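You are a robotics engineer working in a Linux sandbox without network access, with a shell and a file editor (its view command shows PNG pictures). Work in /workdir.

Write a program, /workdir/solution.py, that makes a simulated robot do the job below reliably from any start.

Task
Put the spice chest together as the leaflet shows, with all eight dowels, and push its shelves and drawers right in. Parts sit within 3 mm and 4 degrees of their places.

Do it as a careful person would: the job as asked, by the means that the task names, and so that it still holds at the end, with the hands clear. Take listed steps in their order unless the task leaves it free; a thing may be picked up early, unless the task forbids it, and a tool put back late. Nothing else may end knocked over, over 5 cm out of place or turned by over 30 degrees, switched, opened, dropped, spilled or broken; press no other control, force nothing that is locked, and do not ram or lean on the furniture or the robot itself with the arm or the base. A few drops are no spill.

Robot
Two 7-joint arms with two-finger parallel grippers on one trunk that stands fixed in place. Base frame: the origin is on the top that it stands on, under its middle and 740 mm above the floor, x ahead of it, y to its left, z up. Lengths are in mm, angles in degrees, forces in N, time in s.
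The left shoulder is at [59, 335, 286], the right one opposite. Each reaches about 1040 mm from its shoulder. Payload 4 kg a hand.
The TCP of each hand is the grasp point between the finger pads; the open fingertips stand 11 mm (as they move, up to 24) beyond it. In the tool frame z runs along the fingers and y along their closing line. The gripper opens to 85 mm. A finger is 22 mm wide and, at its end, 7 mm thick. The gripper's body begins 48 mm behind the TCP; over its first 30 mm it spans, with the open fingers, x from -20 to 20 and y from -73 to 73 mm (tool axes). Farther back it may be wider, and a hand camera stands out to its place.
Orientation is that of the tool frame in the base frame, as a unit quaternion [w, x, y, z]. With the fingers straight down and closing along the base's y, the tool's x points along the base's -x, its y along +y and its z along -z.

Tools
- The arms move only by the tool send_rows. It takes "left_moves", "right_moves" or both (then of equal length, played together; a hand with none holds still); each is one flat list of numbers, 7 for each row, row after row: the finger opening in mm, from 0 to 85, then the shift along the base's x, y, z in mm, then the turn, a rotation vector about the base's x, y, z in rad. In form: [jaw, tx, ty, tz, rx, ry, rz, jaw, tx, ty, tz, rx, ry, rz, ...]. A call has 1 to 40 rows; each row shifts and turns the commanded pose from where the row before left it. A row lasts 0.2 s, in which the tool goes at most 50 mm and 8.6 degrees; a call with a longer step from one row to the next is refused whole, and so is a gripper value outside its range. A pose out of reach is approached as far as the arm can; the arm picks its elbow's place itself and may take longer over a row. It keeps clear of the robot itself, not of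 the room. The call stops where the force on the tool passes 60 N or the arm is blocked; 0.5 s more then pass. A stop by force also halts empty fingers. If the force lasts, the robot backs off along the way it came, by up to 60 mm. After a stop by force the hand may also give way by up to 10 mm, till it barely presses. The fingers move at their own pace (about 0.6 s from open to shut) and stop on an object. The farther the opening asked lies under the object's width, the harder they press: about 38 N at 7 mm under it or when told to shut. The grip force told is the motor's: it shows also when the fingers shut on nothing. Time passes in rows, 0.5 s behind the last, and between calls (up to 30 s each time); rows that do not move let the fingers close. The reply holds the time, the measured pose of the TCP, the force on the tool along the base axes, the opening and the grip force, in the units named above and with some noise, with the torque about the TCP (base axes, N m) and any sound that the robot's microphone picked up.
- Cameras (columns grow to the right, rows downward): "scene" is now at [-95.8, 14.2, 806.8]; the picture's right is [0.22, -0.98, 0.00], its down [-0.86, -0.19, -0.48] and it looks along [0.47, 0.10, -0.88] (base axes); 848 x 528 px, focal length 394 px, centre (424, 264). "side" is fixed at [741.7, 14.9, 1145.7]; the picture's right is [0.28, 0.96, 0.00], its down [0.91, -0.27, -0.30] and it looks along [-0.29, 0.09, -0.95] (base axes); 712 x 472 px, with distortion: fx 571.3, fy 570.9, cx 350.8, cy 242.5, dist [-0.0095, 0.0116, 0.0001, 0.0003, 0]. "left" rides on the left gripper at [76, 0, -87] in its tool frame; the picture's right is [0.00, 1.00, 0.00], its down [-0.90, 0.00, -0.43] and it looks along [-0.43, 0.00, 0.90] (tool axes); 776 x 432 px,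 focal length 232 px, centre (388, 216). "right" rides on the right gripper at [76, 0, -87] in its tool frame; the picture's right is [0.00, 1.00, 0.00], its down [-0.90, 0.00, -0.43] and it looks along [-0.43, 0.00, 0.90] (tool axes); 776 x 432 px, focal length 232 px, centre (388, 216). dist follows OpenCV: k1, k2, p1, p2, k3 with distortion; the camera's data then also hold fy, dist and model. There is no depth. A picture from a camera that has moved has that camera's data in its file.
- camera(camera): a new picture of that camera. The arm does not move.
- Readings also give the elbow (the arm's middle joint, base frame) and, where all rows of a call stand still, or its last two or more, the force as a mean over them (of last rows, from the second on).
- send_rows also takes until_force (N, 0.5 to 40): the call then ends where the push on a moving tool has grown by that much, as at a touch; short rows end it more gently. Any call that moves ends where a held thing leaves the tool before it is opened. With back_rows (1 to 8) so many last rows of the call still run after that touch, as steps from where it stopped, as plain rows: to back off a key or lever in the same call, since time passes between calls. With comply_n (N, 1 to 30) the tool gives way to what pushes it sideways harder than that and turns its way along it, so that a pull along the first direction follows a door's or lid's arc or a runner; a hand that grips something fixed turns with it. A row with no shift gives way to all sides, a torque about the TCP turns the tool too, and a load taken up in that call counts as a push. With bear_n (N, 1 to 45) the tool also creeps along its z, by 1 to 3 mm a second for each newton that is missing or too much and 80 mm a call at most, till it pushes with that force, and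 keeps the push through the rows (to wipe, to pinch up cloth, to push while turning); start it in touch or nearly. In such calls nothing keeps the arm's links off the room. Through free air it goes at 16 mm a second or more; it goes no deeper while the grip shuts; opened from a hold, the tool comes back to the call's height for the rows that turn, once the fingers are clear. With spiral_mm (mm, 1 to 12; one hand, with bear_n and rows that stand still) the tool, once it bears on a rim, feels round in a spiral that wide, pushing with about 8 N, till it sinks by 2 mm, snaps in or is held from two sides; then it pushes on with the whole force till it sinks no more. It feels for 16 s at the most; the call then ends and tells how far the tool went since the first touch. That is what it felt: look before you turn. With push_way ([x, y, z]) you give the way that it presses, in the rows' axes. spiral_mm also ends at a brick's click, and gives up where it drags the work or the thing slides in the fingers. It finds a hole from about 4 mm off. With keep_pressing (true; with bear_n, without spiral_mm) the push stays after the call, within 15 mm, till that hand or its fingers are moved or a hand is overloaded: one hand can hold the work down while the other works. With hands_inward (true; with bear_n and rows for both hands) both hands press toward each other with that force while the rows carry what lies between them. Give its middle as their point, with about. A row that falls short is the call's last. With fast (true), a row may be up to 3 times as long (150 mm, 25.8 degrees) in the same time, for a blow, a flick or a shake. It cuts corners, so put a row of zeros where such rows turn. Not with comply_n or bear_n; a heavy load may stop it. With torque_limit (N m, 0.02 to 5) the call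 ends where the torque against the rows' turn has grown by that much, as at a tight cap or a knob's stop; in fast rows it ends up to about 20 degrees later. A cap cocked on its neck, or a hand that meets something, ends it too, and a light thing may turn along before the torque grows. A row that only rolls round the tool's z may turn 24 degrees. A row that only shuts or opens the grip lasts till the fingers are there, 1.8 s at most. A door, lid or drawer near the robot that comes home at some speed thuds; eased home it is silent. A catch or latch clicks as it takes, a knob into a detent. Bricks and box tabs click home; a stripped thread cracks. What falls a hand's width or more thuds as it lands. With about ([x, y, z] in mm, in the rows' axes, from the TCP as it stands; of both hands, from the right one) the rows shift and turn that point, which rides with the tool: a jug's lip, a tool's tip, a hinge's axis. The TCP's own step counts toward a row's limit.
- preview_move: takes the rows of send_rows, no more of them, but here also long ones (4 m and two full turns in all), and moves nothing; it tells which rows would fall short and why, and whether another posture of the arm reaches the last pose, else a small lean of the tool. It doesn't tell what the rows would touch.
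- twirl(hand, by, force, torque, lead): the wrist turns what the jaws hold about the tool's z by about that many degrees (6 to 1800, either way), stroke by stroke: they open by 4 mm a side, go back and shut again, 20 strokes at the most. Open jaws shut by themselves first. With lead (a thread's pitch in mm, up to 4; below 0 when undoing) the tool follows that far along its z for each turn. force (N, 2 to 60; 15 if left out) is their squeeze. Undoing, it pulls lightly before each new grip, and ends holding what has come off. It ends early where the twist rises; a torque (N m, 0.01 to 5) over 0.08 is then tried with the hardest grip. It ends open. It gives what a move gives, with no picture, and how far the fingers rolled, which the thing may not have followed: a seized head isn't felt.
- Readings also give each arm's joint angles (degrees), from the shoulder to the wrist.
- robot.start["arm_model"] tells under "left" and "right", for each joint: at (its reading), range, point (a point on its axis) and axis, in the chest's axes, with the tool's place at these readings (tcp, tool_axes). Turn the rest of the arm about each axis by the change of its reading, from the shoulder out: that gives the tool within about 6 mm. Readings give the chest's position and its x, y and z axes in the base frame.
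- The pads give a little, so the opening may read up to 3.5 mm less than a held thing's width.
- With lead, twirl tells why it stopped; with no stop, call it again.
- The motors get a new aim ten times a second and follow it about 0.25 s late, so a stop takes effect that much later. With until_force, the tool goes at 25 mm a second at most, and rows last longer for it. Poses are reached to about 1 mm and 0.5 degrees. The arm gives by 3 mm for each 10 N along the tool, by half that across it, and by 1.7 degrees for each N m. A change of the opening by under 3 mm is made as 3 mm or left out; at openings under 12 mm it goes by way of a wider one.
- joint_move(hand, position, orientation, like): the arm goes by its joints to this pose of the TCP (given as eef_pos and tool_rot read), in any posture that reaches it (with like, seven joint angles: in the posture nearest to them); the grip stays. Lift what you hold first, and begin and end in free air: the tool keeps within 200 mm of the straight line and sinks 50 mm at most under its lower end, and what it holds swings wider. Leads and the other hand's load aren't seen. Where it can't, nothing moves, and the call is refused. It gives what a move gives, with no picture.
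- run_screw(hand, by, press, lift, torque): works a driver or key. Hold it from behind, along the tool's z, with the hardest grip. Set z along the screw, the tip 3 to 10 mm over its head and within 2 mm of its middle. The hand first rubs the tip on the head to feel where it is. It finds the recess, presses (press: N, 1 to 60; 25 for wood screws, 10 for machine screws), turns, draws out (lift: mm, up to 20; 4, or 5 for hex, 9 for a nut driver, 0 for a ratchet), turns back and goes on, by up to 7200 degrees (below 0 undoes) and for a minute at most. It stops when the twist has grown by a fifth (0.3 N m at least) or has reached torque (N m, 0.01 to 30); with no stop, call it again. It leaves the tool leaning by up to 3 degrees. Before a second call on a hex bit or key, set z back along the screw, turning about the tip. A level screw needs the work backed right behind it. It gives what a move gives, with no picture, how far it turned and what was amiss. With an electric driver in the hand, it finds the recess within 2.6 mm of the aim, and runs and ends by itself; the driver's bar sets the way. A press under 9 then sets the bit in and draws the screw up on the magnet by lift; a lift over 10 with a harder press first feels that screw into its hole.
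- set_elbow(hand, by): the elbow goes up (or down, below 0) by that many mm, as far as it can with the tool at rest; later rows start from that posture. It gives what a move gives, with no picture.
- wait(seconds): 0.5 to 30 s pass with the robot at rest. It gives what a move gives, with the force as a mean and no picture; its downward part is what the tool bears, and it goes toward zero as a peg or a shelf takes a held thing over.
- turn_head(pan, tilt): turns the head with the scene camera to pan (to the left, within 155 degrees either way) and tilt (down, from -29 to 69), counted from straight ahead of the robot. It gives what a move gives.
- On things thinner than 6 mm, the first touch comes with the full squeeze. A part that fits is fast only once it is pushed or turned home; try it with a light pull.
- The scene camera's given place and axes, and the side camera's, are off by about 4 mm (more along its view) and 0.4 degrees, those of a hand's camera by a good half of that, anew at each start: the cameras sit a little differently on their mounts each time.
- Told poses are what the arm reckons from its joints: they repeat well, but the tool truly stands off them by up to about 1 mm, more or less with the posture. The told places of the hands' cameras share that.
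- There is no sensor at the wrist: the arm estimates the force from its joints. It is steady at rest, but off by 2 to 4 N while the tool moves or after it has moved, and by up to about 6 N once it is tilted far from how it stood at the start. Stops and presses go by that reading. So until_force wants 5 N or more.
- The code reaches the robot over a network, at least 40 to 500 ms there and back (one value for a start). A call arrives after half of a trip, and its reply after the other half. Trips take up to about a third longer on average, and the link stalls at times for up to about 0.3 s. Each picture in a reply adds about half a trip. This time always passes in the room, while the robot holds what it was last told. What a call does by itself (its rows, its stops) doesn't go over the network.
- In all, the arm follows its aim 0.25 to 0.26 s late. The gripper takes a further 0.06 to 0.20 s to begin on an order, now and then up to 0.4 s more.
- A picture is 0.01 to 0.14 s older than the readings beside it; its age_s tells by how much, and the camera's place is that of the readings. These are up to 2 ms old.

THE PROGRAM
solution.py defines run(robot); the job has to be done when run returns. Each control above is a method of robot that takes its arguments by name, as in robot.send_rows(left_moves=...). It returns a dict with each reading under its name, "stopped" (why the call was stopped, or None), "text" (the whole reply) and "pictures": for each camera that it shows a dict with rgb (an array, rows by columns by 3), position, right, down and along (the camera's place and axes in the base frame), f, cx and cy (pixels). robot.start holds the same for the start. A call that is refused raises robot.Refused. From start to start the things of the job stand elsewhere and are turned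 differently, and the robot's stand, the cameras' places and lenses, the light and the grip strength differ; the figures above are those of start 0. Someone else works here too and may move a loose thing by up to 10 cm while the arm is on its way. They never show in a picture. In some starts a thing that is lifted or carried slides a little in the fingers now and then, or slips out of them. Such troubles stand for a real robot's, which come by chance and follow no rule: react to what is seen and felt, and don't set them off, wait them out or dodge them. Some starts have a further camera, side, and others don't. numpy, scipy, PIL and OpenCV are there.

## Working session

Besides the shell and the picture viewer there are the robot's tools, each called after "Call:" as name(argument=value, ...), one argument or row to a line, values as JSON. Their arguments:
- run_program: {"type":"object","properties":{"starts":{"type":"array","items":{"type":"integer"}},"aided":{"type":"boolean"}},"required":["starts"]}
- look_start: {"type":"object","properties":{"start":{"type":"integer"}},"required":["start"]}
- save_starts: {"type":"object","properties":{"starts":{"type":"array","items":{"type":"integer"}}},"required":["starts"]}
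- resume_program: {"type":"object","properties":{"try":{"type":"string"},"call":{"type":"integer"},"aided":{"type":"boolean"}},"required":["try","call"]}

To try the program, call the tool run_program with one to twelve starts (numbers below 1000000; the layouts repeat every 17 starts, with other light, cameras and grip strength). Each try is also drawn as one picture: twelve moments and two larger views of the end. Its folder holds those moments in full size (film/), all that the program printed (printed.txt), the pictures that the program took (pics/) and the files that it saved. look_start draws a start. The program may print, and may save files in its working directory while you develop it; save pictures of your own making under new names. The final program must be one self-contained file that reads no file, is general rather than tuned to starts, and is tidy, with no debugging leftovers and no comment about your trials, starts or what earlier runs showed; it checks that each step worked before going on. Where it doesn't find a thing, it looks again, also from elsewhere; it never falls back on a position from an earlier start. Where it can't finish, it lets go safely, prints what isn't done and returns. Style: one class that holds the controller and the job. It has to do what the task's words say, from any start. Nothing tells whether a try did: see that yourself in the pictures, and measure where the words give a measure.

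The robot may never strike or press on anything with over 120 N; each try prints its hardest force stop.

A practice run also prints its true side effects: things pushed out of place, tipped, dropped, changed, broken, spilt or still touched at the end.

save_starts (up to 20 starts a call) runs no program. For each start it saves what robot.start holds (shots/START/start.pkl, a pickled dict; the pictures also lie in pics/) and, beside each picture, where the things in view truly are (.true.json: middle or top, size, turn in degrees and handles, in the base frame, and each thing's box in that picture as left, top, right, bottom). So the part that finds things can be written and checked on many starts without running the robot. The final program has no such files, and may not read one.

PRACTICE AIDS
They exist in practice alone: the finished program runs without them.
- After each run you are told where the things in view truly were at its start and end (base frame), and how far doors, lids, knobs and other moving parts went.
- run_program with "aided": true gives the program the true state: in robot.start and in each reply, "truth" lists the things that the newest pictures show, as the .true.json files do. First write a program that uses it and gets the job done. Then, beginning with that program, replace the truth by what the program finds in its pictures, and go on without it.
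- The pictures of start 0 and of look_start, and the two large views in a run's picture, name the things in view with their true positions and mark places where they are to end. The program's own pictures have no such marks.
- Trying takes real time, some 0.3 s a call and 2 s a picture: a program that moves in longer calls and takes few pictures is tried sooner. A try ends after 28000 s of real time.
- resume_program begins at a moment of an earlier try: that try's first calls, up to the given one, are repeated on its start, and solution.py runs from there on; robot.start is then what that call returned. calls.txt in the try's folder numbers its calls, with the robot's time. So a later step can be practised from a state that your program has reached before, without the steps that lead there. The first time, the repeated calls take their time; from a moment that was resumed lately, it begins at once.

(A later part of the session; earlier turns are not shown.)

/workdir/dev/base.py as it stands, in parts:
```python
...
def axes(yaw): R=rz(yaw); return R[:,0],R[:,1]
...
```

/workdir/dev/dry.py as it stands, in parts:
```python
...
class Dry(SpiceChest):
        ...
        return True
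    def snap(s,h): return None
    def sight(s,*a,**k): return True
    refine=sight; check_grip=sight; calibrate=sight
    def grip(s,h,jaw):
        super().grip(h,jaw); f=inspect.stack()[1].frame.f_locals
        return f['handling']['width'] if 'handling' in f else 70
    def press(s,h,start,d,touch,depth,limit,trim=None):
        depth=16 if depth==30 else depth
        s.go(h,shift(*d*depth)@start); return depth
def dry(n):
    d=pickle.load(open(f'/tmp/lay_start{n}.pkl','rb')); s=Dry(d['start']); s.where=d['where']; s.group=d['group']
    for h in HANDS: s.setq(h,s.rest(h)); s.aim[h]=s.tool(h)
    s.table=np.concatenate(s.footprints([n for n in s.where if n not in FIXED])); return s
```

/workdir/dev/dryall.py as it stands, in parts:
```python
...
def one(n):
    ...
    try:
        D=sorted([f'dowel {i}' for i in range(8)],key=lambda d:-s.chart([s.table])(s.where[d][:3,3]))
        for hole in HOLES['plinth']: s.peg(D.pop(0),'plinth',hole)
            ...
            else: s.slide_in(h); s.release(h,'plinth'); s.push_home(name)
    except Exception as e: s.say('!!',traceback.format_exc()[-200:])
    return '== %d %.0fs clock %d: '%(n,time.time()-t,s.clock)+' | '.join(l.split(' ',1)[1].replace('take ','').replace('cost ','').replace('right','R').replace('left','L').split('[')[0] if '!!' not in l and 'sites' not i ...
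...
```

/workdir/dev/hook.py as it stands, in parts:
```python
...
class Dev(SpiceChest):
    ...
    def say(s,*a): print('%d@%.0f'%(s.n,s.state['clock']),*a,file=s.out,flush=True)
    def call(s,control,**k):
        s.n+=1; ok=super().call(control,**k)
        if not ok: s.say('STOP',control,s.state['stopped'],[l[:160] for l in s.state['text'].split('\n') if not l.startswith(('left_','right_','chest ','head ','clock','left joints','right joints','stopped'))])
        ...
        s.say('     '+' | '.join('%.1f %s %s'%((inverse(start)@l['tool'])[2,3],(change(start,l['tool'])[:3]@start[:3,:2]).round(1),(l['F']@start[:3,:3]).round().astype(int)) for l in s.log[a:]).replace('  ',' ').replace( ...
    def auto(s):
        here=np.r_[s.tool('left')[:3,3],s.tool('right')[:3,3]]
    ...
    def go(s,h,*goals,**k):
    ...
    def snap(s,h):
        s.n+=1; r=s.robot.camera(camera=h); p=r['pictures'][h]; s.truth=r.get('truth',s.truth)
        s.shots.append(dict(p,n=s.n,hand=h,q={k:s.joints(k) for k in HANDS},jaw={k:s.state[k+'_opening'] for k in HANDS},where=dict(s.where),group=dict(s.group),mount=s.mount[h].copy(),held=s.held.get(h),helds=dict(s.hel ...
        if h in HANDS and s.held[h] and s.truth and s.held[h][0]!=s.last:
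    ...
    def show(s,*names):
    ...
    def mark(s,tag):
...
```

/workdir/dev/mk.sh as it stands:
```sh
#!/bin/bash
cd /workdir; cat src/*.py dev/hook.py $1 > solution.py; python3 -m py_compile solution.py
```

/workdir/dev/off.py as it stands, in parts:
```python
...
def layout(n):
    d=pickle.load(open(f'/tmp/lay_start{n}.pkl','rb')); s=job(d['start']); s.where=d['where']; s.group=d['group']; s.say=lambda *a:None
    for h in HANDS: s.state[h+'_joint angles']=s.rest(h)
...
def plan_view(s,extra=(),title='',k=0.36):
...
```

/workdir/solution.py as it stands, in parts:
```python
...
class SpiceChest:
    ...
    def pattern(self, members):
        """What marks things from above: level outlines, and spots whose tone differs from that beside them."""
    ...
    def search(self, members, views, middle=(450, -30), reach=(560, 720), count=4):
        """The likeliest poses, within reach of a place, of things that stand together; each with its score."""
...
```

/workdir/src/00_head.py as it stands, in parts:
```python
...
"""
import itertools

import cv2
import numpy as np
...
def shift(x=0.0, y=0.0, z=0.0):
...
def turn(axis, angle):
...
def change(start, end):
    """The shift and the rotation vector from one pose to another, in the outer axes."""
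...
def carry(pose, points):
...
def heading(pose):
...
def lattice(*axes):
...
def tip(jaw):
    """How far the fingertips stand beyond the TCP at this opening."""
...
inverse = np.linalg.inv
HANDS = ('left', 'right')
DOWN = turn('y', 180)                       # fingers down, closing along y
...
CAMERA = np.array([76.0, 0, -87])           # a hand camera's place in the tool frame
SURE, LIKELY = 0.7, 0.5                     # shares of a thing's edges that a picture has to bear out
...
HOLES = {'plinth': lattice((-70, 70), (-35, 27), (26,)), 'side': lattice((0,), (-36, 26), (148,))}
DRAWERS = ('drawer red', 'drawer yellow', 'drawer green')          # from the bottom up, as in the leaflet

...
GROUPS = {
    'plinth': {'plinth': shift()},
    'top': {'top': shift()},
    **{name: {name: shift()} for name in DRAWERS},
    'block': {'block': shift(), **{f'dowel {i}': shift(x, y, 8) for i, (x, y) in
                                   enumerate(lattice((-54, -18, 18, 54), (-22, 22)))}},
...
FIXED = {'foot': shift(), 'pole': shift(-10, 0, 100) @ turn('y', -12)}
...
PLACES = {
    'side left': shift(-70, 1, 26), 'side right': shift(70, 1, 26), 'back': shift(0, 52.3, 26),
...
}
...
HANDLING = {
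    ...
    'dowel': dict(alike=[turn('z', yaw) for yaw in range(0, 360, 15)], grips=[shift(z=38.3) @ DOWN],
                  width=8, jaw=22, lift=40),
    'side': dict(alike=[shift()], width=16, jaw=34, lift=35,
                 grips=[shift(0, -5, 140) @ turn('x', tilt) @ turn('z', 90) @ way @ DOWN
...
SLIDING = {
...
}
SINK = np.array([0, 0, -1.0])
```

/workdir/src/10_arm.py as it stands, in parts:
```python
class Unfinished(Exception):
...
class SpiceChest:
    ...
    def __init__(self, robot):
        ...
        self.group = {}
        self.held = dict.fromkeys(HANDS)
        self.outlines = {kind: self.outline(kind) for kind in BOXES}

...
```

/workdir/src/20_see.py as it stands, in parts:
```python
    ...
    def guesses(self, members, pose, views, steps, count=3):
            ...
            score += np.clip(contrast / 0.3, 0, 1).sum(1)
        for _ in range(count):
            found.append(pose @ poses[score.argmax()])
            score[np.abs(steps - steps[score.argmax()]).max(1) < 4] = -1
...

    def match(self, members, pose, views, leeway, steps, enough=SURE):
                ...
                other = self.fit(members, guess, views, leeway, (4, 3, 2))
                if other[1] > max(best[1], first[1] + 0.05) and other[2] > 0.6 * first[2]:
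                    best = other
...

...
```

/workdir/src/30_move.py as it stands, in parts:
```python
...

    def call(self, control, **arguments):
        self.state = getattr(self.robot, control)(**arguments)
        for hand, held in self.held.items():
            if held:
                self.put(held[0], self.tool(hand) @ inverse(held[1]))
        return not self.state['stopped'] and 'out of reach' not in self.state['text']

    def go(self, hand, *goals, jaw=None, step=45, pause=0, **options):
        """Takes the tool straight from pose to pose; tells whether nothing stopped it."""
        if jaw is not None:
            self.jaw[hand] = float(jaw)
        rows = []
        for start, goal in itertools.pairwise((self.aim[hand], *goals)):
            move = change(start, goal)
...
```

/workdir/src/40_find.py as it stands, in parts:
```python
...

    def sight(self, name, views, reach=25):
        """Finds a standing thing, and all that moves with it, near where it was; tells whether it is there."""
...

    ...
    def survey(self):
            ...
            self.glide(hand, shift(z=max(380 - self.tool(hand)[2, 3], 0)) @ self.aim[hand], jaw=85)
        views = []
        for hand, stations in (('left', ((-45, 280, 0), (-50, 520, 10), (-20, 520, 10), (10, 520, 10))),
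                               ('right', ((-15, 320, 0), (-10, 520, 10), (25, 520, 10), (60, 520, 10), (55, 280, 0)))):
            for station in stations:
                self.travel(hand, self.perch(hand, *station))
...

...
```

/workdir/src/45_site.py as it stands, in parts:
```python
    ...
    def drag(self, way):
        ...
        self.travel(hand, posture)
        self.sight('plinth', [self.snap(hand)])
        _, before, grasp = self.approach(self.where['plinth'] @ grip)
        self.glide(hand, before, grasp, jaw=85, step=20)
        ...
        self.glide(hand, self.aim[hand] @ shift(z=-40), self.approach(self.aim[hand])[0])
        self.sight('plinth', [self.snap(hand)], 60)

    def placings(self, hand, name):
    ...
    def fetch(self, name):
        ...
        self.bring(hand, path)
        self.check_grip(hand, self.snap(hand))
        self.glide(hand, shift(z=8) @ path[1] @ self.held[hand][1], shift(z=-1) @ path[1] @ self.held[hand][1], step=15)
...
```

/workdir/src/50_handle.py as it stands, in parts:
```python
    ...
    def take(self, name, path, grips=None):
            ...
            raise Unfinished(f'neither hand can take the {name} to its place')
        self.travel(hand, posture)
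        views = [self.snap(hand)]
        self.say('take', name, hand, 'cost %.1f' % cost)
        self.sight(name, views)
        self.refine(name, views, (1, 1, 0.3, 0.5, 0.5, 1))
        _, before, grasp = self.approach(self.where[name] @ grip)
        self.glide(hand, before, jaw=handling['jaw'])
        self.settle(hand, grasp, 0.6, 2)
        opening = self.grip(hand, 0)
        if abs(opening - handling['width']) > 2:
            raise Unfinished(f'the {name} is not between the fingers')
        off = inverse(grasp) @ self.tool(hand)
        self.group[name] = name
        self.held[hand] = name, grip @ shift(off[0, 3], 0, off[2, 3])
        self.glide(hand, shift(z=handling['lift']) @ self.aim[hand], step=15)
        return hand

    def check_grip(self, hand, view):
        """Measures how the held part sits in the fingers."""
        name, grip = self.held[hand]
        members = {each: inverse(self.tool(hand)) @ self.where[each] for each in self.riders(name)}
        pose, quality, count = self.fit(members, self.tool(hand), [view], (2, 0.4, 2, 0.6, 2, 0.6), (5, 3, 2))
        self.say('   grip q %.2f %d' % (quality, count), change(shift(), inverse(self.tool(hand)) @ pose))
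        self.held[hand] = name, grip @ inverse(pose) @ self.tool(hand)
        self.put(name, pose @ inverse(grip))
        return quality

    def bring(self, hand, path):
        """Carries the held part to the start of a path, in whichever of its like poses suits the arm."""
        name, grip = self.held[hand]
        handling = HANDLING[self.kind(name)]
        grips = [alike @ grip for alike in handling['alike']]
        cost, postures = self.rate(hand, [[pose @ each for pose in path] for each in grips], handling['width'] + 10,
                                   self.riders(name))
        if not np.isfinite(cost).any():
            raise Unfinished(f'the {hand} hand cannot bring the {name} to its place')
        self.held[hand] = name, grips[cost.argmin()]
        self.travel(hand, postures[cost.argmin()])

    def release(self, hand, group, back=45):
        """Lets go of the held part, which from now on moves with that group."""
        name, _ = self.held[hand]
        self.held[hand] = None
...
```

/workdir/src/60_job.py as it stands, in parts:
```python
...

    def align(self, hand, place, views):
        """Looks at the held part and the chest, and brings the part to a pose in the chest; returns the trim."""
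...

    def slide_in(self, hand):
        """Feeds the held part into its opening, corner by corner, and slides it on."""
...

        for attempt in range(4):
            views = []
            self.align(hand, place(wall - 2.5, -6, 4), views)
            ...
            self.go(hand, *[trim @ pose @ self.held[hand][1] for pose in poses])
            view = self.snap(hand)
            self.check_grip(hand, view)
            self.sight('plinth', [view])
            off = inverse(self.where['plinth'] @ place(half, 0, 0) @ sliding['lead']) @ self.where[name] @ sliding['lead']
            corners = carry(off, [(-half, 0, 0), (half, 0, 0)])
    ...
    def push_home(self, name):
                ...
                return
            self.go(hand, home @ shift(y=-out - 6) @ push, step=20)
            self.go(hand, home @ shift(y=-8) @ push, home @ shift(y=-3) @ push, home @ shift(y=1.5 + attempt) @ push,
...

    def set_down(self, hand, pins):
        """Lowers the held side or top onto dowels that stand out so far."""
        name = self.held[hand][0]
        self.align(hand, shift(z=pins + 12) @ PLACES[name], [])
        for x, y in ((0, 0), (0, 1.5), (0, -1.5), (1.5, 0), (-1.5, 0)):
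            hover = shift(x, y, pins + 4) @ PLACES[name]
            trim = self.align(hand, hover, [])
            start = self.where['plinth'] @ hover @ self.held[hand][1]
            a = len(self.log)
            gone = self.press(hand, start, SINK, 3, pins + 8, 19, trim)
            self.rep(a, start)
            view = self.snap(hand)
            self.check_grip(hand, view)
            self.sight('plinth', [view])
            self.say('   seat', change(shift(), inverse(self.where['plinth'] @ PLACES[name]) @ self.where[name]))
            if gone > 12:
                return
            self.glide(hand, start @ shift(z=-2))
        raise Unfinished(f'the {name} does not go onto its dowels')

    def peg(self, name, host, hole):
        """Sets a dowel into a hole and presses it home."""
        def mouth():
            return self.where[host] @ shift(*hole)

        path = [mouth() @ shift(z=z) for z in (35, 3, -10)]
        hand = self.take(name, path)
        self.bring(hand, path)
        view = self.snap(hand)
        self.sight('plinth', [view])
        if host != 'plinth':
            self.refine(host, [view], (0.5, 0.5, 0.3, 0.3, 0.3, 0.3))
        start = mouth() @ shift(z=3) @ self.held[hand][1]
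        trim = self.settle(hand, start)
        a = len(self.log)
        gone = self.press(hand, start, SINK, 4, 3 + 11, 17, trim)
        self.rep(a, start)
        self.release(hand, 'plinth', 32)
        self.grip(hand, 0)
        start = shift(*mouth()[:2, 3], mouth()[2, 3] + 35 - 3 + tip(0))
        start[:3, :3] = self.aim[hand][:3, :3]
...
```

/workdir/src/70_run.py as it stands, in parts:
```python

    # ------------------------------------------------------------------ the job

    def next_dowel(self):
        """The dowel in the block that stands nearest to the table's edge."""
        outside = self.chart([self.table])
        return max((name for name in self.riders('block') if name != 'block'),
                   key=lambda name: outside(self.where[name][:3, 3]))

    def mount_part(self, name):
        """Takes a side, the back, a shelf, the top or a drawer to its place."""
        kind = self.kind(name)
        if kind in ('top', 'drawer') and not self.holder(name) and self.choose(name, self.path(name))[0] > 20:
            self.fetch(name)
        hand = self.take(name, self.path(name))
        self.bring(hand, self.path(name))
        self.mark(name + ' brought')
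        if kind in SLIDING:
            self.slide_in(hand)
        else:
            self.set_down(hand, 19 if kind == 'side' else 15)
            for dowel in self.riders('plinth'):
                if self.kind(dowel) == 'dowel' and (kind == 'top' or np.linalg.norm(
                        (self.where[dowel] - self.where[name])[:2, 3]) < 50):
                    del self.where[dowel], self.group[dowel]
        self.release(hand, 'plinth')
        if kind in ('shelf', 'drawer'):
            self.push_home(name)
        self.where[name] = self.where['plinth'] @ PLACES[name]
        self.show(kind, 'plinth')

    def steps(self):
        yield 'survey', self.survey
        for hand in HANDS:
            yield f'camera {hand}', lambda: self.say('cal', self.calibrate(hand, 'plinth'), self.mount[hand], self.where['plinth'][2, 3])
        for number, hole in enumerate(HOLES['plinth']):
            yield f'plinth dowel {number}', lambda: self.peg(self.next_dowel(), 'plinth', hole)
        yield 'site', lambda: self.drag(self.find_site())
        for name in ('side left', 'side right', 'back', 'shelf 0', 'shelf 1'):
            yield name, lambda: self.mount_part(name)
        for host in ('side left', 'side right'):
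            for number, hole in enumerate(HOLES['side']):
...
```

```bash
cd /workdir && cat > dev/ed.py <<'EOF'
def sub(f,a,b,c=1):
    t=open(f).read(); assert a in t,(f,a); open(f,'w').write(t.replace(a,b,c))
def between(f,a,b,new):
    t=open(f).read(); i=t.index(a); j=t.index(b,i) if b else len(t); open(f,'w').write(t[:i]+new+t[j:])
EOF
python3 - <<'EOF'
import sys; sys.path.insert(0,'dev')
from ed import *
h='src/00_head.py'
sub(h,"DRAWERS = (","DEPTHS = {'plinth': 16, 'side': 22, 'block': 12}                   # of the holes for the dowels\nDRAWERS = (")
sub(h,"SINK = np.array([0, 0, -1.0])","""SINK = np.array([0, 0, -1.0])
# Steps (shifts and turns) by which a thing may be off: on the table, and between the fingers.
SHOVES = lattice(range(-24, 25, 3), range(-24, 25, 3), (0,), (0,), (0,), np.linspace(-9, 9, 13))
SLIPS = lattice(range(-10, 11, 2), (0,), range(-10, 15, 2), (0,), np.linspace(-12, 12, 17), (0,))
LYING = shift(z=4) @ turn('y', 90) @ shift(z=-17.5)                # a dowel that has fallen over""")
sub(h,"""                  width=8, jaw=22, lift=40),
""","""                  width=8, jaw=22, lift=40),
""")
sub('src/10_arm.py',"        self.held = dict","        self.origin = {}\n        self.astray = set()\n        self.held = dict")
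sub('src/20_see.py',"first[1] + 0.05)","first[1] + 0.08)")
sub('src/20_see.py',"        for _ in range(count):\n            found.append(pose @ poses","        score *= 1 - 0.003 * np.linalg.norm(steps, axis=1)\n        for _ in range(count):\n            found.append(pose @ poses")
m='src/30_move.py'
between(m,"    def call(","    def go(",'''    def call(self, control, **arguments):
        """Works a control and keeps track of what is held; tells whether it ran to its end."""
        self.state = getattr(self.robot, control)(**arguments)
        for hand in filter(self.held.get, HANDS):
            name, grip = self.held[hand]
            if self.state[hand + '_opening'] < HANDLING[self.kind(name)]['width'] - 4:
                self.held[hand] = None
                self.astray.add(name)
                raise Unfinished(f'the {name} has slipped out of the fingers')
            self.put(name, self.tool(hand) @ inverse(grip))
        return not self.state['stopped'] and 'out of reach' not in self.state['text']

''')
f='src/40_find.py'
between(f,"    def sight(",None,'''    def sight(self, name, views, still=0.0):
        """Finds a standing thing, and all that moves with it, near where it was; tells how well it is borne out.

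        What is known of its place is kept if it seems to have moved by less than still.
        """
        members, frame = self.grounded(name)
        pose, quality, count = self.match(members, frame, views, (5, 5, 1, 0, 0, 3), SHOVES)
        self.say('   sight', name, views[0]['source'], '%.2f %d' % (quality, count), change(frame, pose)[[0, 1, 2, 5]])
        if count < 40:
            return 0.0
        if quality >= LIKELY and self.apart(frame, pose) >= still:
            self.put(name, pose @ members[name])
        return quality

    @staticmethod
    def apart(first, second):
        """By about how much the corners of a part differ between two poses."""
        return np.linalg.norm(change(first, second) * (1, 1, 1, 1.5, 1.5, 1.5))

    def refine(self, name, views, leeway, steps=np.zeros((1, 6))):
        """Fits one part by itself, in its own axes, as it may sit a little differently among the others."""
        pose, quality, count = self.match({name: shift()}, self.where[name], views, leeway, steps, 0.85)
        self.say('   refine', name, '%.2f %d' % (quality, count), change(shift(), inverse(self.where[name]) @ pose))
        if quality >= LIKELY:
            self.where[name] = pose
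        return quality

    def track(self, hand):
        """Finds the chest in new pictures from a hand and from the head, and makes the two agree; returns them."""
        own, head = self.snap(hand), self.snap('scene')
        if self.sight('plinth', [own]) < SURE:
            seen = self.sight('plinth', [head], 1.5)
            if self.sight('plinth', [own]) < LIKELY:
                if seen < LIKELY:
                    self.astray.add('plinth')
                    raise Unfinished('the chest is not where it was')
                return [own, head]
        self.register(head, self.riders('plinth'), (2, 2, 2, 0.1, 0.1, 0.1))
        return [own, head]

    def register(self, view, names, leeway):
        """Corrects the head camera's seat so that its picture shows these things where they are known to be."""
        before = self.mount['scene']
        members = {name: self.where[name] for name in names}
        _, quality, count = self.fit(members, shift(), [view], np.zeros(6), (5, 3, 2, 2), leeway)
        self.say('   register %.2f %d' % (quality, count), self.mount['scene'] - before)
        if quality < LIKELY or count < 60:
            self.mount['scene'] = before

    def look_over(self):
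        """Pictures of the whole table from both hands."""
        views = []
        for hand, stations in (('left', ((-45, 280, 0), (-50, 520, 10), (-20, 520, 10), (10, 520, 10))),
                               ('right', ((-15, 320, 0), (-10, 520, 10), (25, 520, 10), (60, 520, 10), (55, 280, 0)))):
            for station in () if self.held[hand] else stations:
                self.travel(hand, self.perch(hand, *station))
                views.append(self.snap(hand))
        return views

    def hover(self, point):
        """Pictures of a place from above, two from a free hand and one from the head."""
        views = [self.snap('scene')]
        for yaws in (range(0, 180, 30), range(180, 360, 30)):
            options = []
            for hand in (hand for hand in HANDS if not self.held[hand]):
                stations = lattice(yaws, (260, 330, 400), (25, -80))
                cost, postures = self.rate(hand, [[self.above((*point[:2], 0), *each)] for each in stations], 85)
                cost += stations[:, 1] / 25 - stations[:, 2] / 40
                options.append((cost.min(), hand, postures[cost.argmin()]))
            cost, hand, posture = min(options, key=lambda option: option[0])
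            if np.isfinite(cost):
                self.travel(hand, posture)
                self.grip(hand, 85)
                views.insert(0, self.snap(hand))
        return views

    def seek(self, members, views, *area):
        """The pose that best explains the pictures for things that stand together, and its merit."""
        others = self.chart(self.footprints([name for name in self.where if name not in members], 31))
        fits = [(0.0, None)]
        for pose, score in self.search(members, views, *area):
            pose, quality, count = self.fit(members, pose, views)
            if count >= 12 and others(pose[:3, 3]) > -10:
                fits.append((score + quality, pose))
        self.say('   seek', list(members)[:1], np.round([fit[0] for fit in fits[1:]], 2))
        return max(fits, key=lambda fit: fit[0])

    def survey(self):
        """Looks over the table and finds everything."""
        for hand in HANDS:
            self.glide(hand, shift(z=max(380 - self.tool(hand)[2, 3], 0)) @ self.aim[hand], jaw=85)
        self.where = dict(FIXED)
        views = self.look_over()
        for group, members in GROUPS.items():
            merit, pose = self.seek(members, views)
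            if merit < 0.9:
                merit, pose = self.seek(members, [*views, self.snap('scene')])
            if merit < 0.9:
                raise Unfinished(f'the {group} was not found')
            for name, place in members.items():
                self.where[name], self.group[name] = pose @ place, group
        self.table = np.concatenate(self.footprints(self.group))
        x, y, z = np.mean([self.where[group][:3, 3] for group in GROUPS], 0) - self.state['pictures'].get(
            'scene', self.robot.start['pictures']['scene'])['position']
        self.call('turn_head', pan=float(np.degrees(np.arctan2(y, x))), tilt=float(np.degrees(np.arctan2(-z, np.hypot(x, y)))))

    def review(self):
        """Follows, in a picture from the head, whatever has been moved on the table."""
        views = [self.snap('scene')]
        for group in GROUPS:
            if group in self.group.values() and not self.holder(group) and group not in self.astray:
                members, frame = self.grounded(group)
                _, quality, count = self.fit(members, frame, views, (5, 5, 0, 0, 0, 3), (3, 2))
                if count >= 60 and quality < 0.8 and all(self.pattern(members)):
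                    merit, pose = self.seek(members, views, frame[:2, 3], (125, 125))
                    self.say('   review', group, '%.2f %d' % (quality, count), 'merit %.2f' % merit)
                    if merit >= 1 and self.fit(members, pose, views, spans=(2,))[1] > max(quality + 0.15, 0.8):
                        self.say('   MOVED', group, change(frame, pose))
                        self.put(group, pose @ members[group])

    def find_again(self, name):
        """Finds a thing that has been moved or has slipped out of the fingers."""
        last = self.where[name][:3, 3]
        holder, seat = self.origin.get(name, (None, None))
        if self.group[name] == name and holder:
            self.where[name] = self.where[holder] @ seat if holder != name else shift(*last[:2]) @ turn('z', heading(self.where[name]))
        for attempt in range(2):
            views = self.look_over() + [self.snap('scene')] if attempt else self.hover(last)
            if self.group[name] == name and holder not in (None, name):
                self.sight(holder, views)
                self.where[name] = self.where[holder] @ seat
                steps = SHOVES[:1] * 0 if self.kind(name) == 'dowel' else SHOVES[SHOVES[:, 5] == 0]
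                if self.refine(name, views, (3, 3, 1, 2, 2, 2), steps) >= SURE:
                    self.group[name] = holder
                    return
                choices = [{name: shift(z=z) @ LYING} for z in (0, 20, 26)] if self.kind(name) == 'dowel' else []
            elif self.sight(name, views) >= SURE:
                return
            else:
                choices = [self.grounded(name)[0]]
            area = () if attempt else (last[:2], (170, 170))
            merit, pose, members = max(((*self.seek(members, views, *area), members) for members in choices),
                                       key=lambda choice: choice[0], default=(0, None, None))
            if merit >= 0.9:
                return self.put(name, pose @ members[name])
        raise Unfinished(f'the {name} cannot be found where a hand could take it')

    @staticmethod
    def above(point, yaw, height, lead=25):
        """The tool's pose, fingers down, that has the camera so high over a point and lead mm past it."""
        return shift(*point) @ turn('z', yaw) @ DOWN @ shift(lead - CAMERA[0], 0, -CAMERA[2] - height)

    def calibrate(self, hand):
        """Finds how the hand's camera sits, from pictures of one thing taken with the wrist turned about."""
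        plans = []
        for name in ('plinth', 'top', 'block', *DRAWERS):
            point = carry(self.where[name], (0, 0, 25))
            x, y, _ = point - self.arms[hand]['shoulder']
            stations = []
            for roll, height, aside in ((90, 290, 0), (90, 180, 0), (180, 200, 70), (180, 200, -70), (270, 180, 0), (270, 290, 0)):
                poses = [self.above(point, np.degrees(np.arctan2(y, x)) + roll, height + rise, 10) @ shift(y=aside)
                         for rise in (0, 40, 80, 120)]
                cost, postures = self.rate(hand, [[pose] for pose in poses], 85)
                if np.isfinite(cost).any():
                    stations.append(postures[np.argmin(cost + 3 * np.arange(4))])
            plans.append((name, stations))
            if len(stations) == 6:
                break
        name, stations = max(plans, key=lambda plan: len(plan[1]))
        views = []
        for posture in stations:
            self.travel(hand, posture)
            views.append(self.snap(hand))
        members, frame = self.grounded(name)
        frame = self.match(members, frame, views, (9, 9, 2, 0, 0, 5), SHOVES, LIKELY)[0] * (np.arange(16) != 11).reshape(4, 4)
        self.mount[hand] = np.zeros(6)
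        pose, quality, _ = self.fit(members, frame, views, (9, 9, 0, 0, 0, 5), (9, 5, 3, 2, 2),
                                    mount=(1.5, 1.5, 2.5, 0.2, 0.2, 0.2))
        self.say('cal', hand, name, len(views), '%.2f' % quality, self.mount[hand])
        if quality < 0.85:
            self.mount[hand] = np.zeros(6)
            self.astray.add(name)
            raise Unfinished(f'the {hand} camera does not show the {name} as it should')
        self.put(name, pose @ members[name])
''')
sub(f,'''        x, y, z = np.mean([self.where[group][:3, 3] for group in GROUPS], 0) - self.state['pictures'].get(
            'scene', self.robot.start['pictures']['scene'])['position']
        self.call('turn_head', pan=float(np.degrees(np.arctan2(y, x))), tilt=float(np.degrees(np.arctan2(-z, np.hypot(x, y)))))
''','''        middle = np.mean([self.where[group][:3, 3] for group in GROUPS], 0)
        x, y, z = (middle - self.robot.start['pictures']['scene']['position']).tolist()
        self.call('turn_head', pan=math.degrees(math.atan2(y, x)), tilt=math.degrees(math.atan2(-z, math.hypot(x, y))))
        self.register(self.snap('scene'), self.group, (4, 4, 6, 0.4, 0.4, 0.4))
''')
sub(f,"""        frame = self.match(members, frame, views, (9, 9, 2, 0, 0, 5), SHOVES, LIKELY)[0] * (np.arange(16) != 11).reshape(4, 4)
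        self.mount[hand] = np.zeros(6)
""","""        frame = self.match(members, frame, views, (9, 9, 0, 0, 0, 5), SHOVES, LIKELY)[0]
""")
sub(h,"import itertools\n","import itertools\nimport math\n")

g='src/50_handle.py'
between(g,"        self.travel(hand, posture)\n        views = [self.snap(hand)]","    def bring(",'''        self.say('take', name, hand, 'cost %.1f' % cost)
        self.travel(hand, posture)
        planned, views = self.where[name], [self.snap(hand)]
        if (len(self.riders(name)) > 1 or self.kind(name) != 'dowel') and self.sight(name, views) < LIKELY:
            self.astray.add(self.group[name])
            raise Unfinished(f'the {name} is not where it was')
        self.refine(name, views, (1, 1, 1, 0.5, 0.5, 0.5))
        if self.apart(planned, self.where[name]) > 12:
            raise Unfinished(f'the {name} has been moved')
        _, before, grasp = self.approach(self.where[name] @ grip)
        self.glide(hand, before, jaw=handling['jaw'])
        if self.go(hand, grasp, until_force=12):
            self.settle(hand, grasp, 0.6, 2)
            self.grip(hand, 0)
        self.origin.setdefault(name, (self.group[name], inverse(self.where[self.group[name]]) @ self.where[name]))
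        self.group[name] = name
        if abs(self.state[hand + '_opening'] - handling['width']) > 2:
            self.grip(hand, handling['jaw'])
            self.glide(hand, before)
            self.astray.add(name)
            raise Unfinished(f'the {name} is not between the fingers')
        off = inverse(grasp) @ self.tool(hand)
        self.held[hand] = name, grip @ shift(off[0, 3], 0, off[2, 3])
        self.glide(hand, shift(z=handling['lift']) @ self.aim[hand], step=15)
        return hand

    def check_grip(self, hand, views):
        """Measures how the held part sits in the fingers."""
        name, grip = self.held[hand]
        leeway, steps = (3, 0.4, 3, 0.6, 3, 0.6), SLIPS
        if self.kind(name) == 'dowel':
            views = [dict(views[0], clear=np.ones_like(views[0]['clear']))]
            leeway, steps = (0, 0, 3, 0, 0, 0), SLIPS[~SLIPS[:, [0, 4]].any(1)]
        pads = self.tool(hand) @ shift(z=12)
        members = {name: inverse(pads) @ self.where[name]}
        pose, quality, count = self.match(members, pads, views, leeway, steps, 0.9)
        self.say('   grip q %.2f %d' % (quality, count), change(shift(), inverse(pads) @ pose))
        if quality >= LIKELY:
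            self.where[name] = pose @ members[name]
            self.held[hand] = name, inverse(self.where[name]) @ self.tool(hand)

''')
j='src/60_job.py'
between(j,"    def align(","    def slide_in(",'''    def offset(self, name):
        """How far a part is from its place, along and about the chest's axes."""
        return change(shift(), inverse(self.where['plinth'] @ PLACES[name]) @ self.where[name])

    def align(self, hand, place):
        """Looks at the held part and the chest, and brings the part to a pose in the chest; returns the trim."""
        self.check_grip(hand, self.track(hand))
        return self.settle(hand, self.where['plinth'] @ place @ self.held[hand][1])

''')
sub(j,"""            views = []
            self.align(hand, place(wall - 2.5, -6, 4), views)
            trim = self.align(hand, place(wall - 2.5, -3, 4), views)
""","""            self.align(hand, place(wall - 2.5, -6, 4))
            trim = self.align(hand, place(wall - 2.5, -3, 4))
""")
sub(j,"""            view = self.snap(hand)
            self.check_grip(hand, view)
            self.sight('plinth', [view])
            off =""","""            self.check_grip(hand, self.track(hand))
            off =""")
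between(j,"        for attempt in range(4):\n            view = self.snap(hand)","            self.go(hand, home @ shift(y=-out - 6)",'''        for attempt in range(5):
            views = self.track(hand)
            self.refine(name, views, (1, 4, 0.5, 1, 0.5, 1), lattice((0,), range(-20, 21, 2), *[(0,)] * 4))
            home, out = self.where['plinth'] @ PLACES[name], -self.offset(name)[1]
            self.say('   out', self.offset(name))
            if attempt and out < 1.5:
                return
''')
between(j,"    def set_down(",None,'''    def set_down(self, hand, pins):
        """Presses the held side or top down onto dowels that stand out so far."""
        name = self.held[hand][0]
        self.align(hand, shift(z=pins + 12) @ PLACES[name])
        for x, y in ((0, 0), (0, 1.5), (0, -1.5), (1.5, 0), (-1.5, 0)):
            hover = shift(x, y, pins + 4) @ PLACES[name]
            trim = self.align(hand, hover)
            start = self.where['plinth'] @ hover @ self.held[hand][1]
            self.press(hand, start, SINK, 3, pins + 8, 19, trim)
            self.check_grip(hand, self.track(hand))
            self.say('   seat', self.offset(name))
            if self.offset(name)[2] < pins - 6 and np.abs(self.offset(name)[3:]).max() < 3:
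                return
            self.glide(hand, shift(z=3) @ start)
        raise Unfinished(f'the {name} does not go onto its dowels')

    def press_down(self, name, place, spot):
        """Presses on a spot of a part with the shut fingers until it is at its place in the chest."""
        def touch(yaw):
            return shift(*carry(self.where['plinth'] @ place, spot)) @ turn('z', yaw) @ DOWN @ shift(z=-tip(0))

        out = (self.where[name] - self.where['plinth'] @ place)[2, 3]
        hand = min(HANDS, key=lambda hand: np.linalg.norm((self.tool(hand) - touch(0))[:3, 3]))
        yaw = heading(self.tool(hand)) + 180
        if self.apart(self.tool(hand), shift(z=out + 25) @ touch(yaw)) > 15:
            yaws, options = np.arange(0, 360, 30), []
            for hand in HANDS:
                cost, postures = self.rate(hand, [[shift(z=z) @ touch(yaw) for z in (out + 25, 0)] for yaw in yaws], 0, [name])
                options.append((cost.min(), hand, yaws[cost.argmin()], postures[cost.argmin()]))
            cost, hand, yaw, posture = min(options, key=lambda option: option[0])
            if not np.isfinite(cost):
                raise Unfinished(f'neither hand can press on the {name}')
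            self.travel(hand, posture)
            self.track(hand)
        self.grip(hand, 0)
        for limit in (38, 46, 52):
            start = shift(z=out + 5) @ touch(yaw)
            out += 5 - self.press(hand, start, SINK, 3, out + 11, limit, self.settle(hand, start, 1, 2))
            self.say('   stands out', out)
            if out < 1.2:
                break
        self.where[name] = self.where['plinth'] @ shift(z=max(out, 0)) @ place
        self.glide(hand, shift(z=out + 25) @ touch(yaw))
        if out < -4:
            self.group[name] = name
            self.astray.add(name)
            raise Unfinished(f'the {name} is missing from its place')
        if out > 2:
            raise Unfinished(f'the {name} does not go right down')

    def plug(self, hand, host, hole):
        """Starts the held dowel in a hole of a part of the chest, and lets go of it."""
        name = self.held[hand][0]
        for aside in (0, 2, -2):
            views = self.track(hand)
            self.check_grip(hand, views)
            if host != 'plinth':
                self.refine(host, views[:1], (0.3, 0.5, 0.3, 0.2, 0.5, 0.3))
            mouth = self.where[host] @ shift(*hole)
            start = shift(*mouth[:3, 3]) @ turn('z', heading(self.where[name])) @ shift(z=3) @ self.held[hand][1] @ shift(aside)
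            self.press(hand, start, SINK, 4, 10, 16, self.settle(hand, start))
            self.check_grip(hand, [self.snap(hand)])
            depth = (mouth - self.where[name])[2, 3]
            self.say('   depth', depth)
            if depth > 2.5:
                self.where[name] = mouth @ shift(z=-depth)
                return self.release(hand, 'plinth', 32)
            self.glide(hand, shift(z=25) @ start)
        raise Unfinished(f'the {name} does not go into its hole')
''')
r='src/70_run.py'
open(r,'w').write('''
    # ------------------------------------------------------------------ the job

    def peg(self, host, hole):
        """Sets a dowel into a hole and presses it home."""
        place = PLACES.get(host, shift()) @ shift(*hole) @ shift(z=-DEPTHS[self.kind(host)])
        mouth = self.where[host] @ shift(*hole)
        dowels = [name for name in self.group if self.kind(name) == 'dowel']
        name = min(dowels, key=lambda name: np.linalg.norm((self.where[name] - mouth)[:3, 3]))
        if self.group[name] != 'plinth' or np.linalg.norm((self.where[name] - mouth)[:3, 3]) > 30:
            outside = self.chart([self.table])
            name = max((name for name in dowels if self.group[name] != 'plinth'),
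                       key=lambda name: (self.group[name] == name, outside(self.where[name][:3, 3])))
            path = [mouth @ shift(z=z) for z in (35, 3, -10)]
            hand = self.take(name, path)
            self.bring(hand, path)
            self.plug(hand, host, hole)
        self.press_down(name, np.r_[place[:3], [(0, 0, 0, 1)]] if host == 'plinth' else inverse(self.where['plinth']) @ self.where[host] @ shift(*hole) @ shift(z=-DEPTHS['side']), (0, 0, 35))

    def mount_part(self, name):
        """Takes a side, the back, a shelf, the top or a drawer to its place."""
        kind = self.kind(name)
        if self.group[name] != 'plinth':
            if kind in ('top', 'drawer') and not self.holder(name) and self.choose(name, self.path(name))[0] > 20:
                self.fetch(name)
            hand = self.take(name, self.path(name))
            self.bring(hand, self.path(name))
            self.mark(name + ' brought')
            if kind in SLIDING:
                self.slide_in(hand)
            else:
                self.set_down(hand, 35 - DEPTHS['plinth' if kind == 'side' else 'side'])
                for dowel in self.riders('plinth'):
                    if self.kind(dowel) == 'dowel' and (kind == 'top' or np.linalg.norm(
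                            (self.where[dowel] - self.where[name])[:2, 3]) < 50):
                        del self.where[dowel], self.group[dowel]
            self.release(hand, 'plinth')
        if kind in ('shelf', 'drawer'):
            self.push_home(name)
        else:
            if kind == 'back':
                self.refine(name, self.track(hand), (0.5, 0.5, 4, 0, 0.5, 0), lattice((0,), (0,), range(0, 41, 2), *[(0,)] * 3))
            self.say('   offset', self.offset(name))
            if self.offset(name)[2] > 1.5 or kind == 'top':
                self.press_down(name, PLACES[name], {'side': (0, -5, 148), 'back': (0, 0, 147), 'top': (0, 22, 54)}[kind])
        self.where[name] = self.where['plinth'] @ PLACES[name]
        self.show(kind, 'plinth')

    def mount_drawer(self):
        """Puts in the drawer that is easiest to get at."""
        begun = [name for name in DRAWERS if self.holder(name) or self.group[name] == 'plinth' and self.offset(name)[1] < -0.1]
        rest = [name for name in DRAWERS if self.group[name] != 'plinth']
        self.mount_part(begun[0] if begun else min(rest, key=lambda name: self.choose(name, self.path(name))[0]))

    def steps(self):
        yield 'survey', self.survey
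        for hand in HANDS:
            yield f'camera {hand}', lambda: self.calibrate(hand)
        for number, hole in enumerate(HOLES['plinth']):
            yield f'plinth dowel {number}', lambda: self.peg('plinth', hole)
        yield 'site', self.position
        for name in ('side left', 'side right', 'back', 'shelf 0', 'shelf 1'):
            yield name, lambda: self.mount_part(name)
        for host in ('side left', 'side right'):
            for number, hole in enumerate(HOLES['side']):
                yield f'{host} dowel {number}', lambda: self.peg(host, hole)
        yield 'top', lambda: self.mount_part('top')
        for number in range(3):
            yield f'drawer {number}', self.mount_drawer

    def persist(self, step, tries=6):
        """Does a step; after a mishap it finds out how things stand and tries again."""
        for left in range(tries - 1, -1, -1):
            try:
                for name in sorted(self.astray):
                    self.find_again(name)
                    self.astray.remove(name)
                if self.group:
                    self.review()
                return step()
            except Unfinished as mishap:
                self.say('MISHAP', mishap)
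                self.mark(f'mishap {self.n}')
                self.aim = {hand: self.tool(hand) for hand in HANDS}
                if not left:
                    raise
''')
sub(r,"""        self.press_down(name, np.r_[place[:3], [(0, 0, 0, 1)]] if host == 'plinth' else inverse(self.where['plinth']) @ self.where[host] @ shift(*hole) @ shift(z=-DEPTHS['side']), (0, 0, 35))
""","""        home = self.where[host] @ shift(*hole) @ shift(z=-DEPTHS[self.kind(host)])
        self.press_down(name, inverse(self.where['plinth']) @ home, (0, 0, 35))
""")
sub(r,"        place = PLACES.get(host, shift()) @ shift(*hole) @ shift(z=-DEPTHS[self.kind(host)])\n","")
sub(r,"""            self.release(hand, 'plinth')
        if kind""","""            self.release(hand, 'plinth')
            if kind == 'back':
                self.refine(name, self.track(hand), (0.5, 0.5, 4, 0, 0.5, 0), lattice((0,), (0,), range(0, 41, 2), *[(0,)] * 3))
        if kind""")
sub(r,"""        else:
            if kind == 'back':
                self.refine(name, self.track(hand), (0.5, 0.5, 4, 0, 0.5, 0), lattice((0,), (0,), range(0, 41, 2), *[(0,)] * 3))
""","        else:\n")
s='src/45_site.py'
sub(s,"""        self.sight('plinth', [self.snap(hand)])
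        _, before""","""        self.track(hand)
        if self.apart(way[0], self.where['plinth']) > 12:
            raise Unfinished('the plinth has been moved')
        _, before""")
sub(s,"""        self.sight('plinth', [self.snap(hand)], 60)
""",'''        self.track(hand)

    def position(self):
        """Slides the plinth to where the shelves and the drawers can go in."""
        way = self.find_site()
        for _ in range(4):
            gaps = [self.apart(pose, self.where['plinth']) for pose in way]
            if gaps[-1] < 7:
                return
            self.drag([self.where['plinth'], *way[min(np.argmin(gaps) + 1, len(way) - 1):]])
        raise Unfinished('the plinth does not slide to a free place')
''')
sub(s,"self.check_grip(hand, self.snap(hand))","self.check_grip(hand, [self.snap(hand)])")
k='dev/hook.py'
sub(k,"    def auto(s):","""    def press(s,h,start,*a,**k):
        n=len(s.log); r=super().press(h,start,*a,**k); s.say('     ',' '.join('%.1f/%d'%(start[2,3]-l['tool'][2,3],l['F'][2]) for l in s.log[n:]),'side',(s.log[-2]['tool']-start)[:2,3].round(1),s.log[-2]['F'][:2].round()); return r
    def auto(s):""")
sub(k,"s.n+=1; ok=super().call(control,**k)","s.n+=1\n        try: ok=super().call(control,**k)\n        except Unfinished: s.say('LOST',control,s.state['stopped'],[(h,s.tool(h)[:3,3].round()) for h in HANDS],[l[:100] for l in s.state['text'].split('\\n') if 'sound' in l or 'thud' in l]); raise")
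sub(k,"s.truth=r.get('truth',s.truth)","s.truth=r.get('truth',s.truth) if h in HANDS else s.truth; s.htruth=r.get('truth')")
sub(k,"truth=s.truth))","truth=s.htruth))")
EOF
cat > /tmp/b.py <<'EOF'
def body(s):
    tag=s.auto() if s.state['clock']>1 else None
    done=s.__dict__.get('done',0) if tag else 0
    for k,(name,step) in enumerate(s.steps()):
        if k<done: continue
        s.done=k; s.persist(step); s.done=k+1; s.mark(name)
    for h in HANDS: s.travel(h,s.rest(h))
    print('ALL DONE')
EOF
cp /tmp/b.py dev/body.py; dev/mk.sh dev/body.py; python3 -m pyflakes solution.py 2>&1 | head
```

```text
python3.13: No module named pyflakes
```

```bash
cd /workdir && python3 - <<'EOF'
import sys; sys.path.insert(0,'dev')
from ed import *
d='dev/dry.py'
between(d,"    def snap(s,h)","def dry(n)",'''    n=0
    def snap(s,h): return None
    def sight(s,*a,**k): return 1
    refine=sight; check_grip=sight; calibrate=sight; register=sight; review=sight
    def grip(s,h,jaw):
        super().grip(h,jaw); f=inspect.stack()[1].frame.f_locals
        if jaw==0: s.state[h+'_opening']=f['handling']['width'] if 'handling' in f else 70 if 'grips' in f else 0
        return s.state[h+'_opening']
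    def press(s,h,start,d,touch,depth,limit,trim=None):
        depth=depth-(6 if limit>30 else 4 if limit==19 else 0)
        s.go(h,shift(*d*depth)@start); return depth
''')
sub(d,"/tmp/lay_start","/workdir/dev/lay/lay_start"); sub('dev/off.py',"/tmp/lay_start","/workdir/dev/lay/lay_start")
between('dev/dryall.py',"        D=sorted","    except Exception",'''        for k,(name,step) in enumerate(s.steps()):
            if k>2: step()
            if name=='top': im=plan_view(s,title=str(n))
''')
sub('dev/dryall.py','format_exc()[-200:]','format_exc()[-500:]')
EOF
OMP_NUM_THREADS=1 python3 dev/dryall.py 19 17
```

```text
== 19 38s clock 596: 79 sites [inf 20. inf inf inf inf 20. 26. 26. inf 21. 21. 26. inf inf 21. 23. inf 31.] | drag L 2.7 27 27  | side L R 3.7 | side R R 2.2 | back L 4.7 | shelf 0 R 20.1 | push shelf 0 R 2.1  | shelf 1 R 10.2 | push shelf 1 R 2.0  | top L 6.9 | drawer yellow L 3.2 | push drawer yellow R 2.9  | drawer green L 10.1 | push drawer green R 2.9  | fetch drawer red 7.1  | drawer red L 3.5 | drawer red L 2.2 | push drawer red R 3.2 
== 17 34s clock 583: 76 sites [19. 19. 16. 20. 17. 16. 17. 21. 18. 17.] | drag L 1.2 18 18  | side L R 4.0 | side R R 1.8 | back L 5.7 | shelf 0 R 13.6 | push shelf 0 R 1.1  | shelf 1 R 7.5 | push shelf 1 R 1.1  | top L 6.2 | drawer yellow L 5.3 | push drawer yellow R 2.4  | drawer green L 6.3 | push drawer green R 2.4  | fetch drawer red 6.1  | drawer red L 2.7 | drawer red L 2.6 | push drawer red R 2.5 
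```

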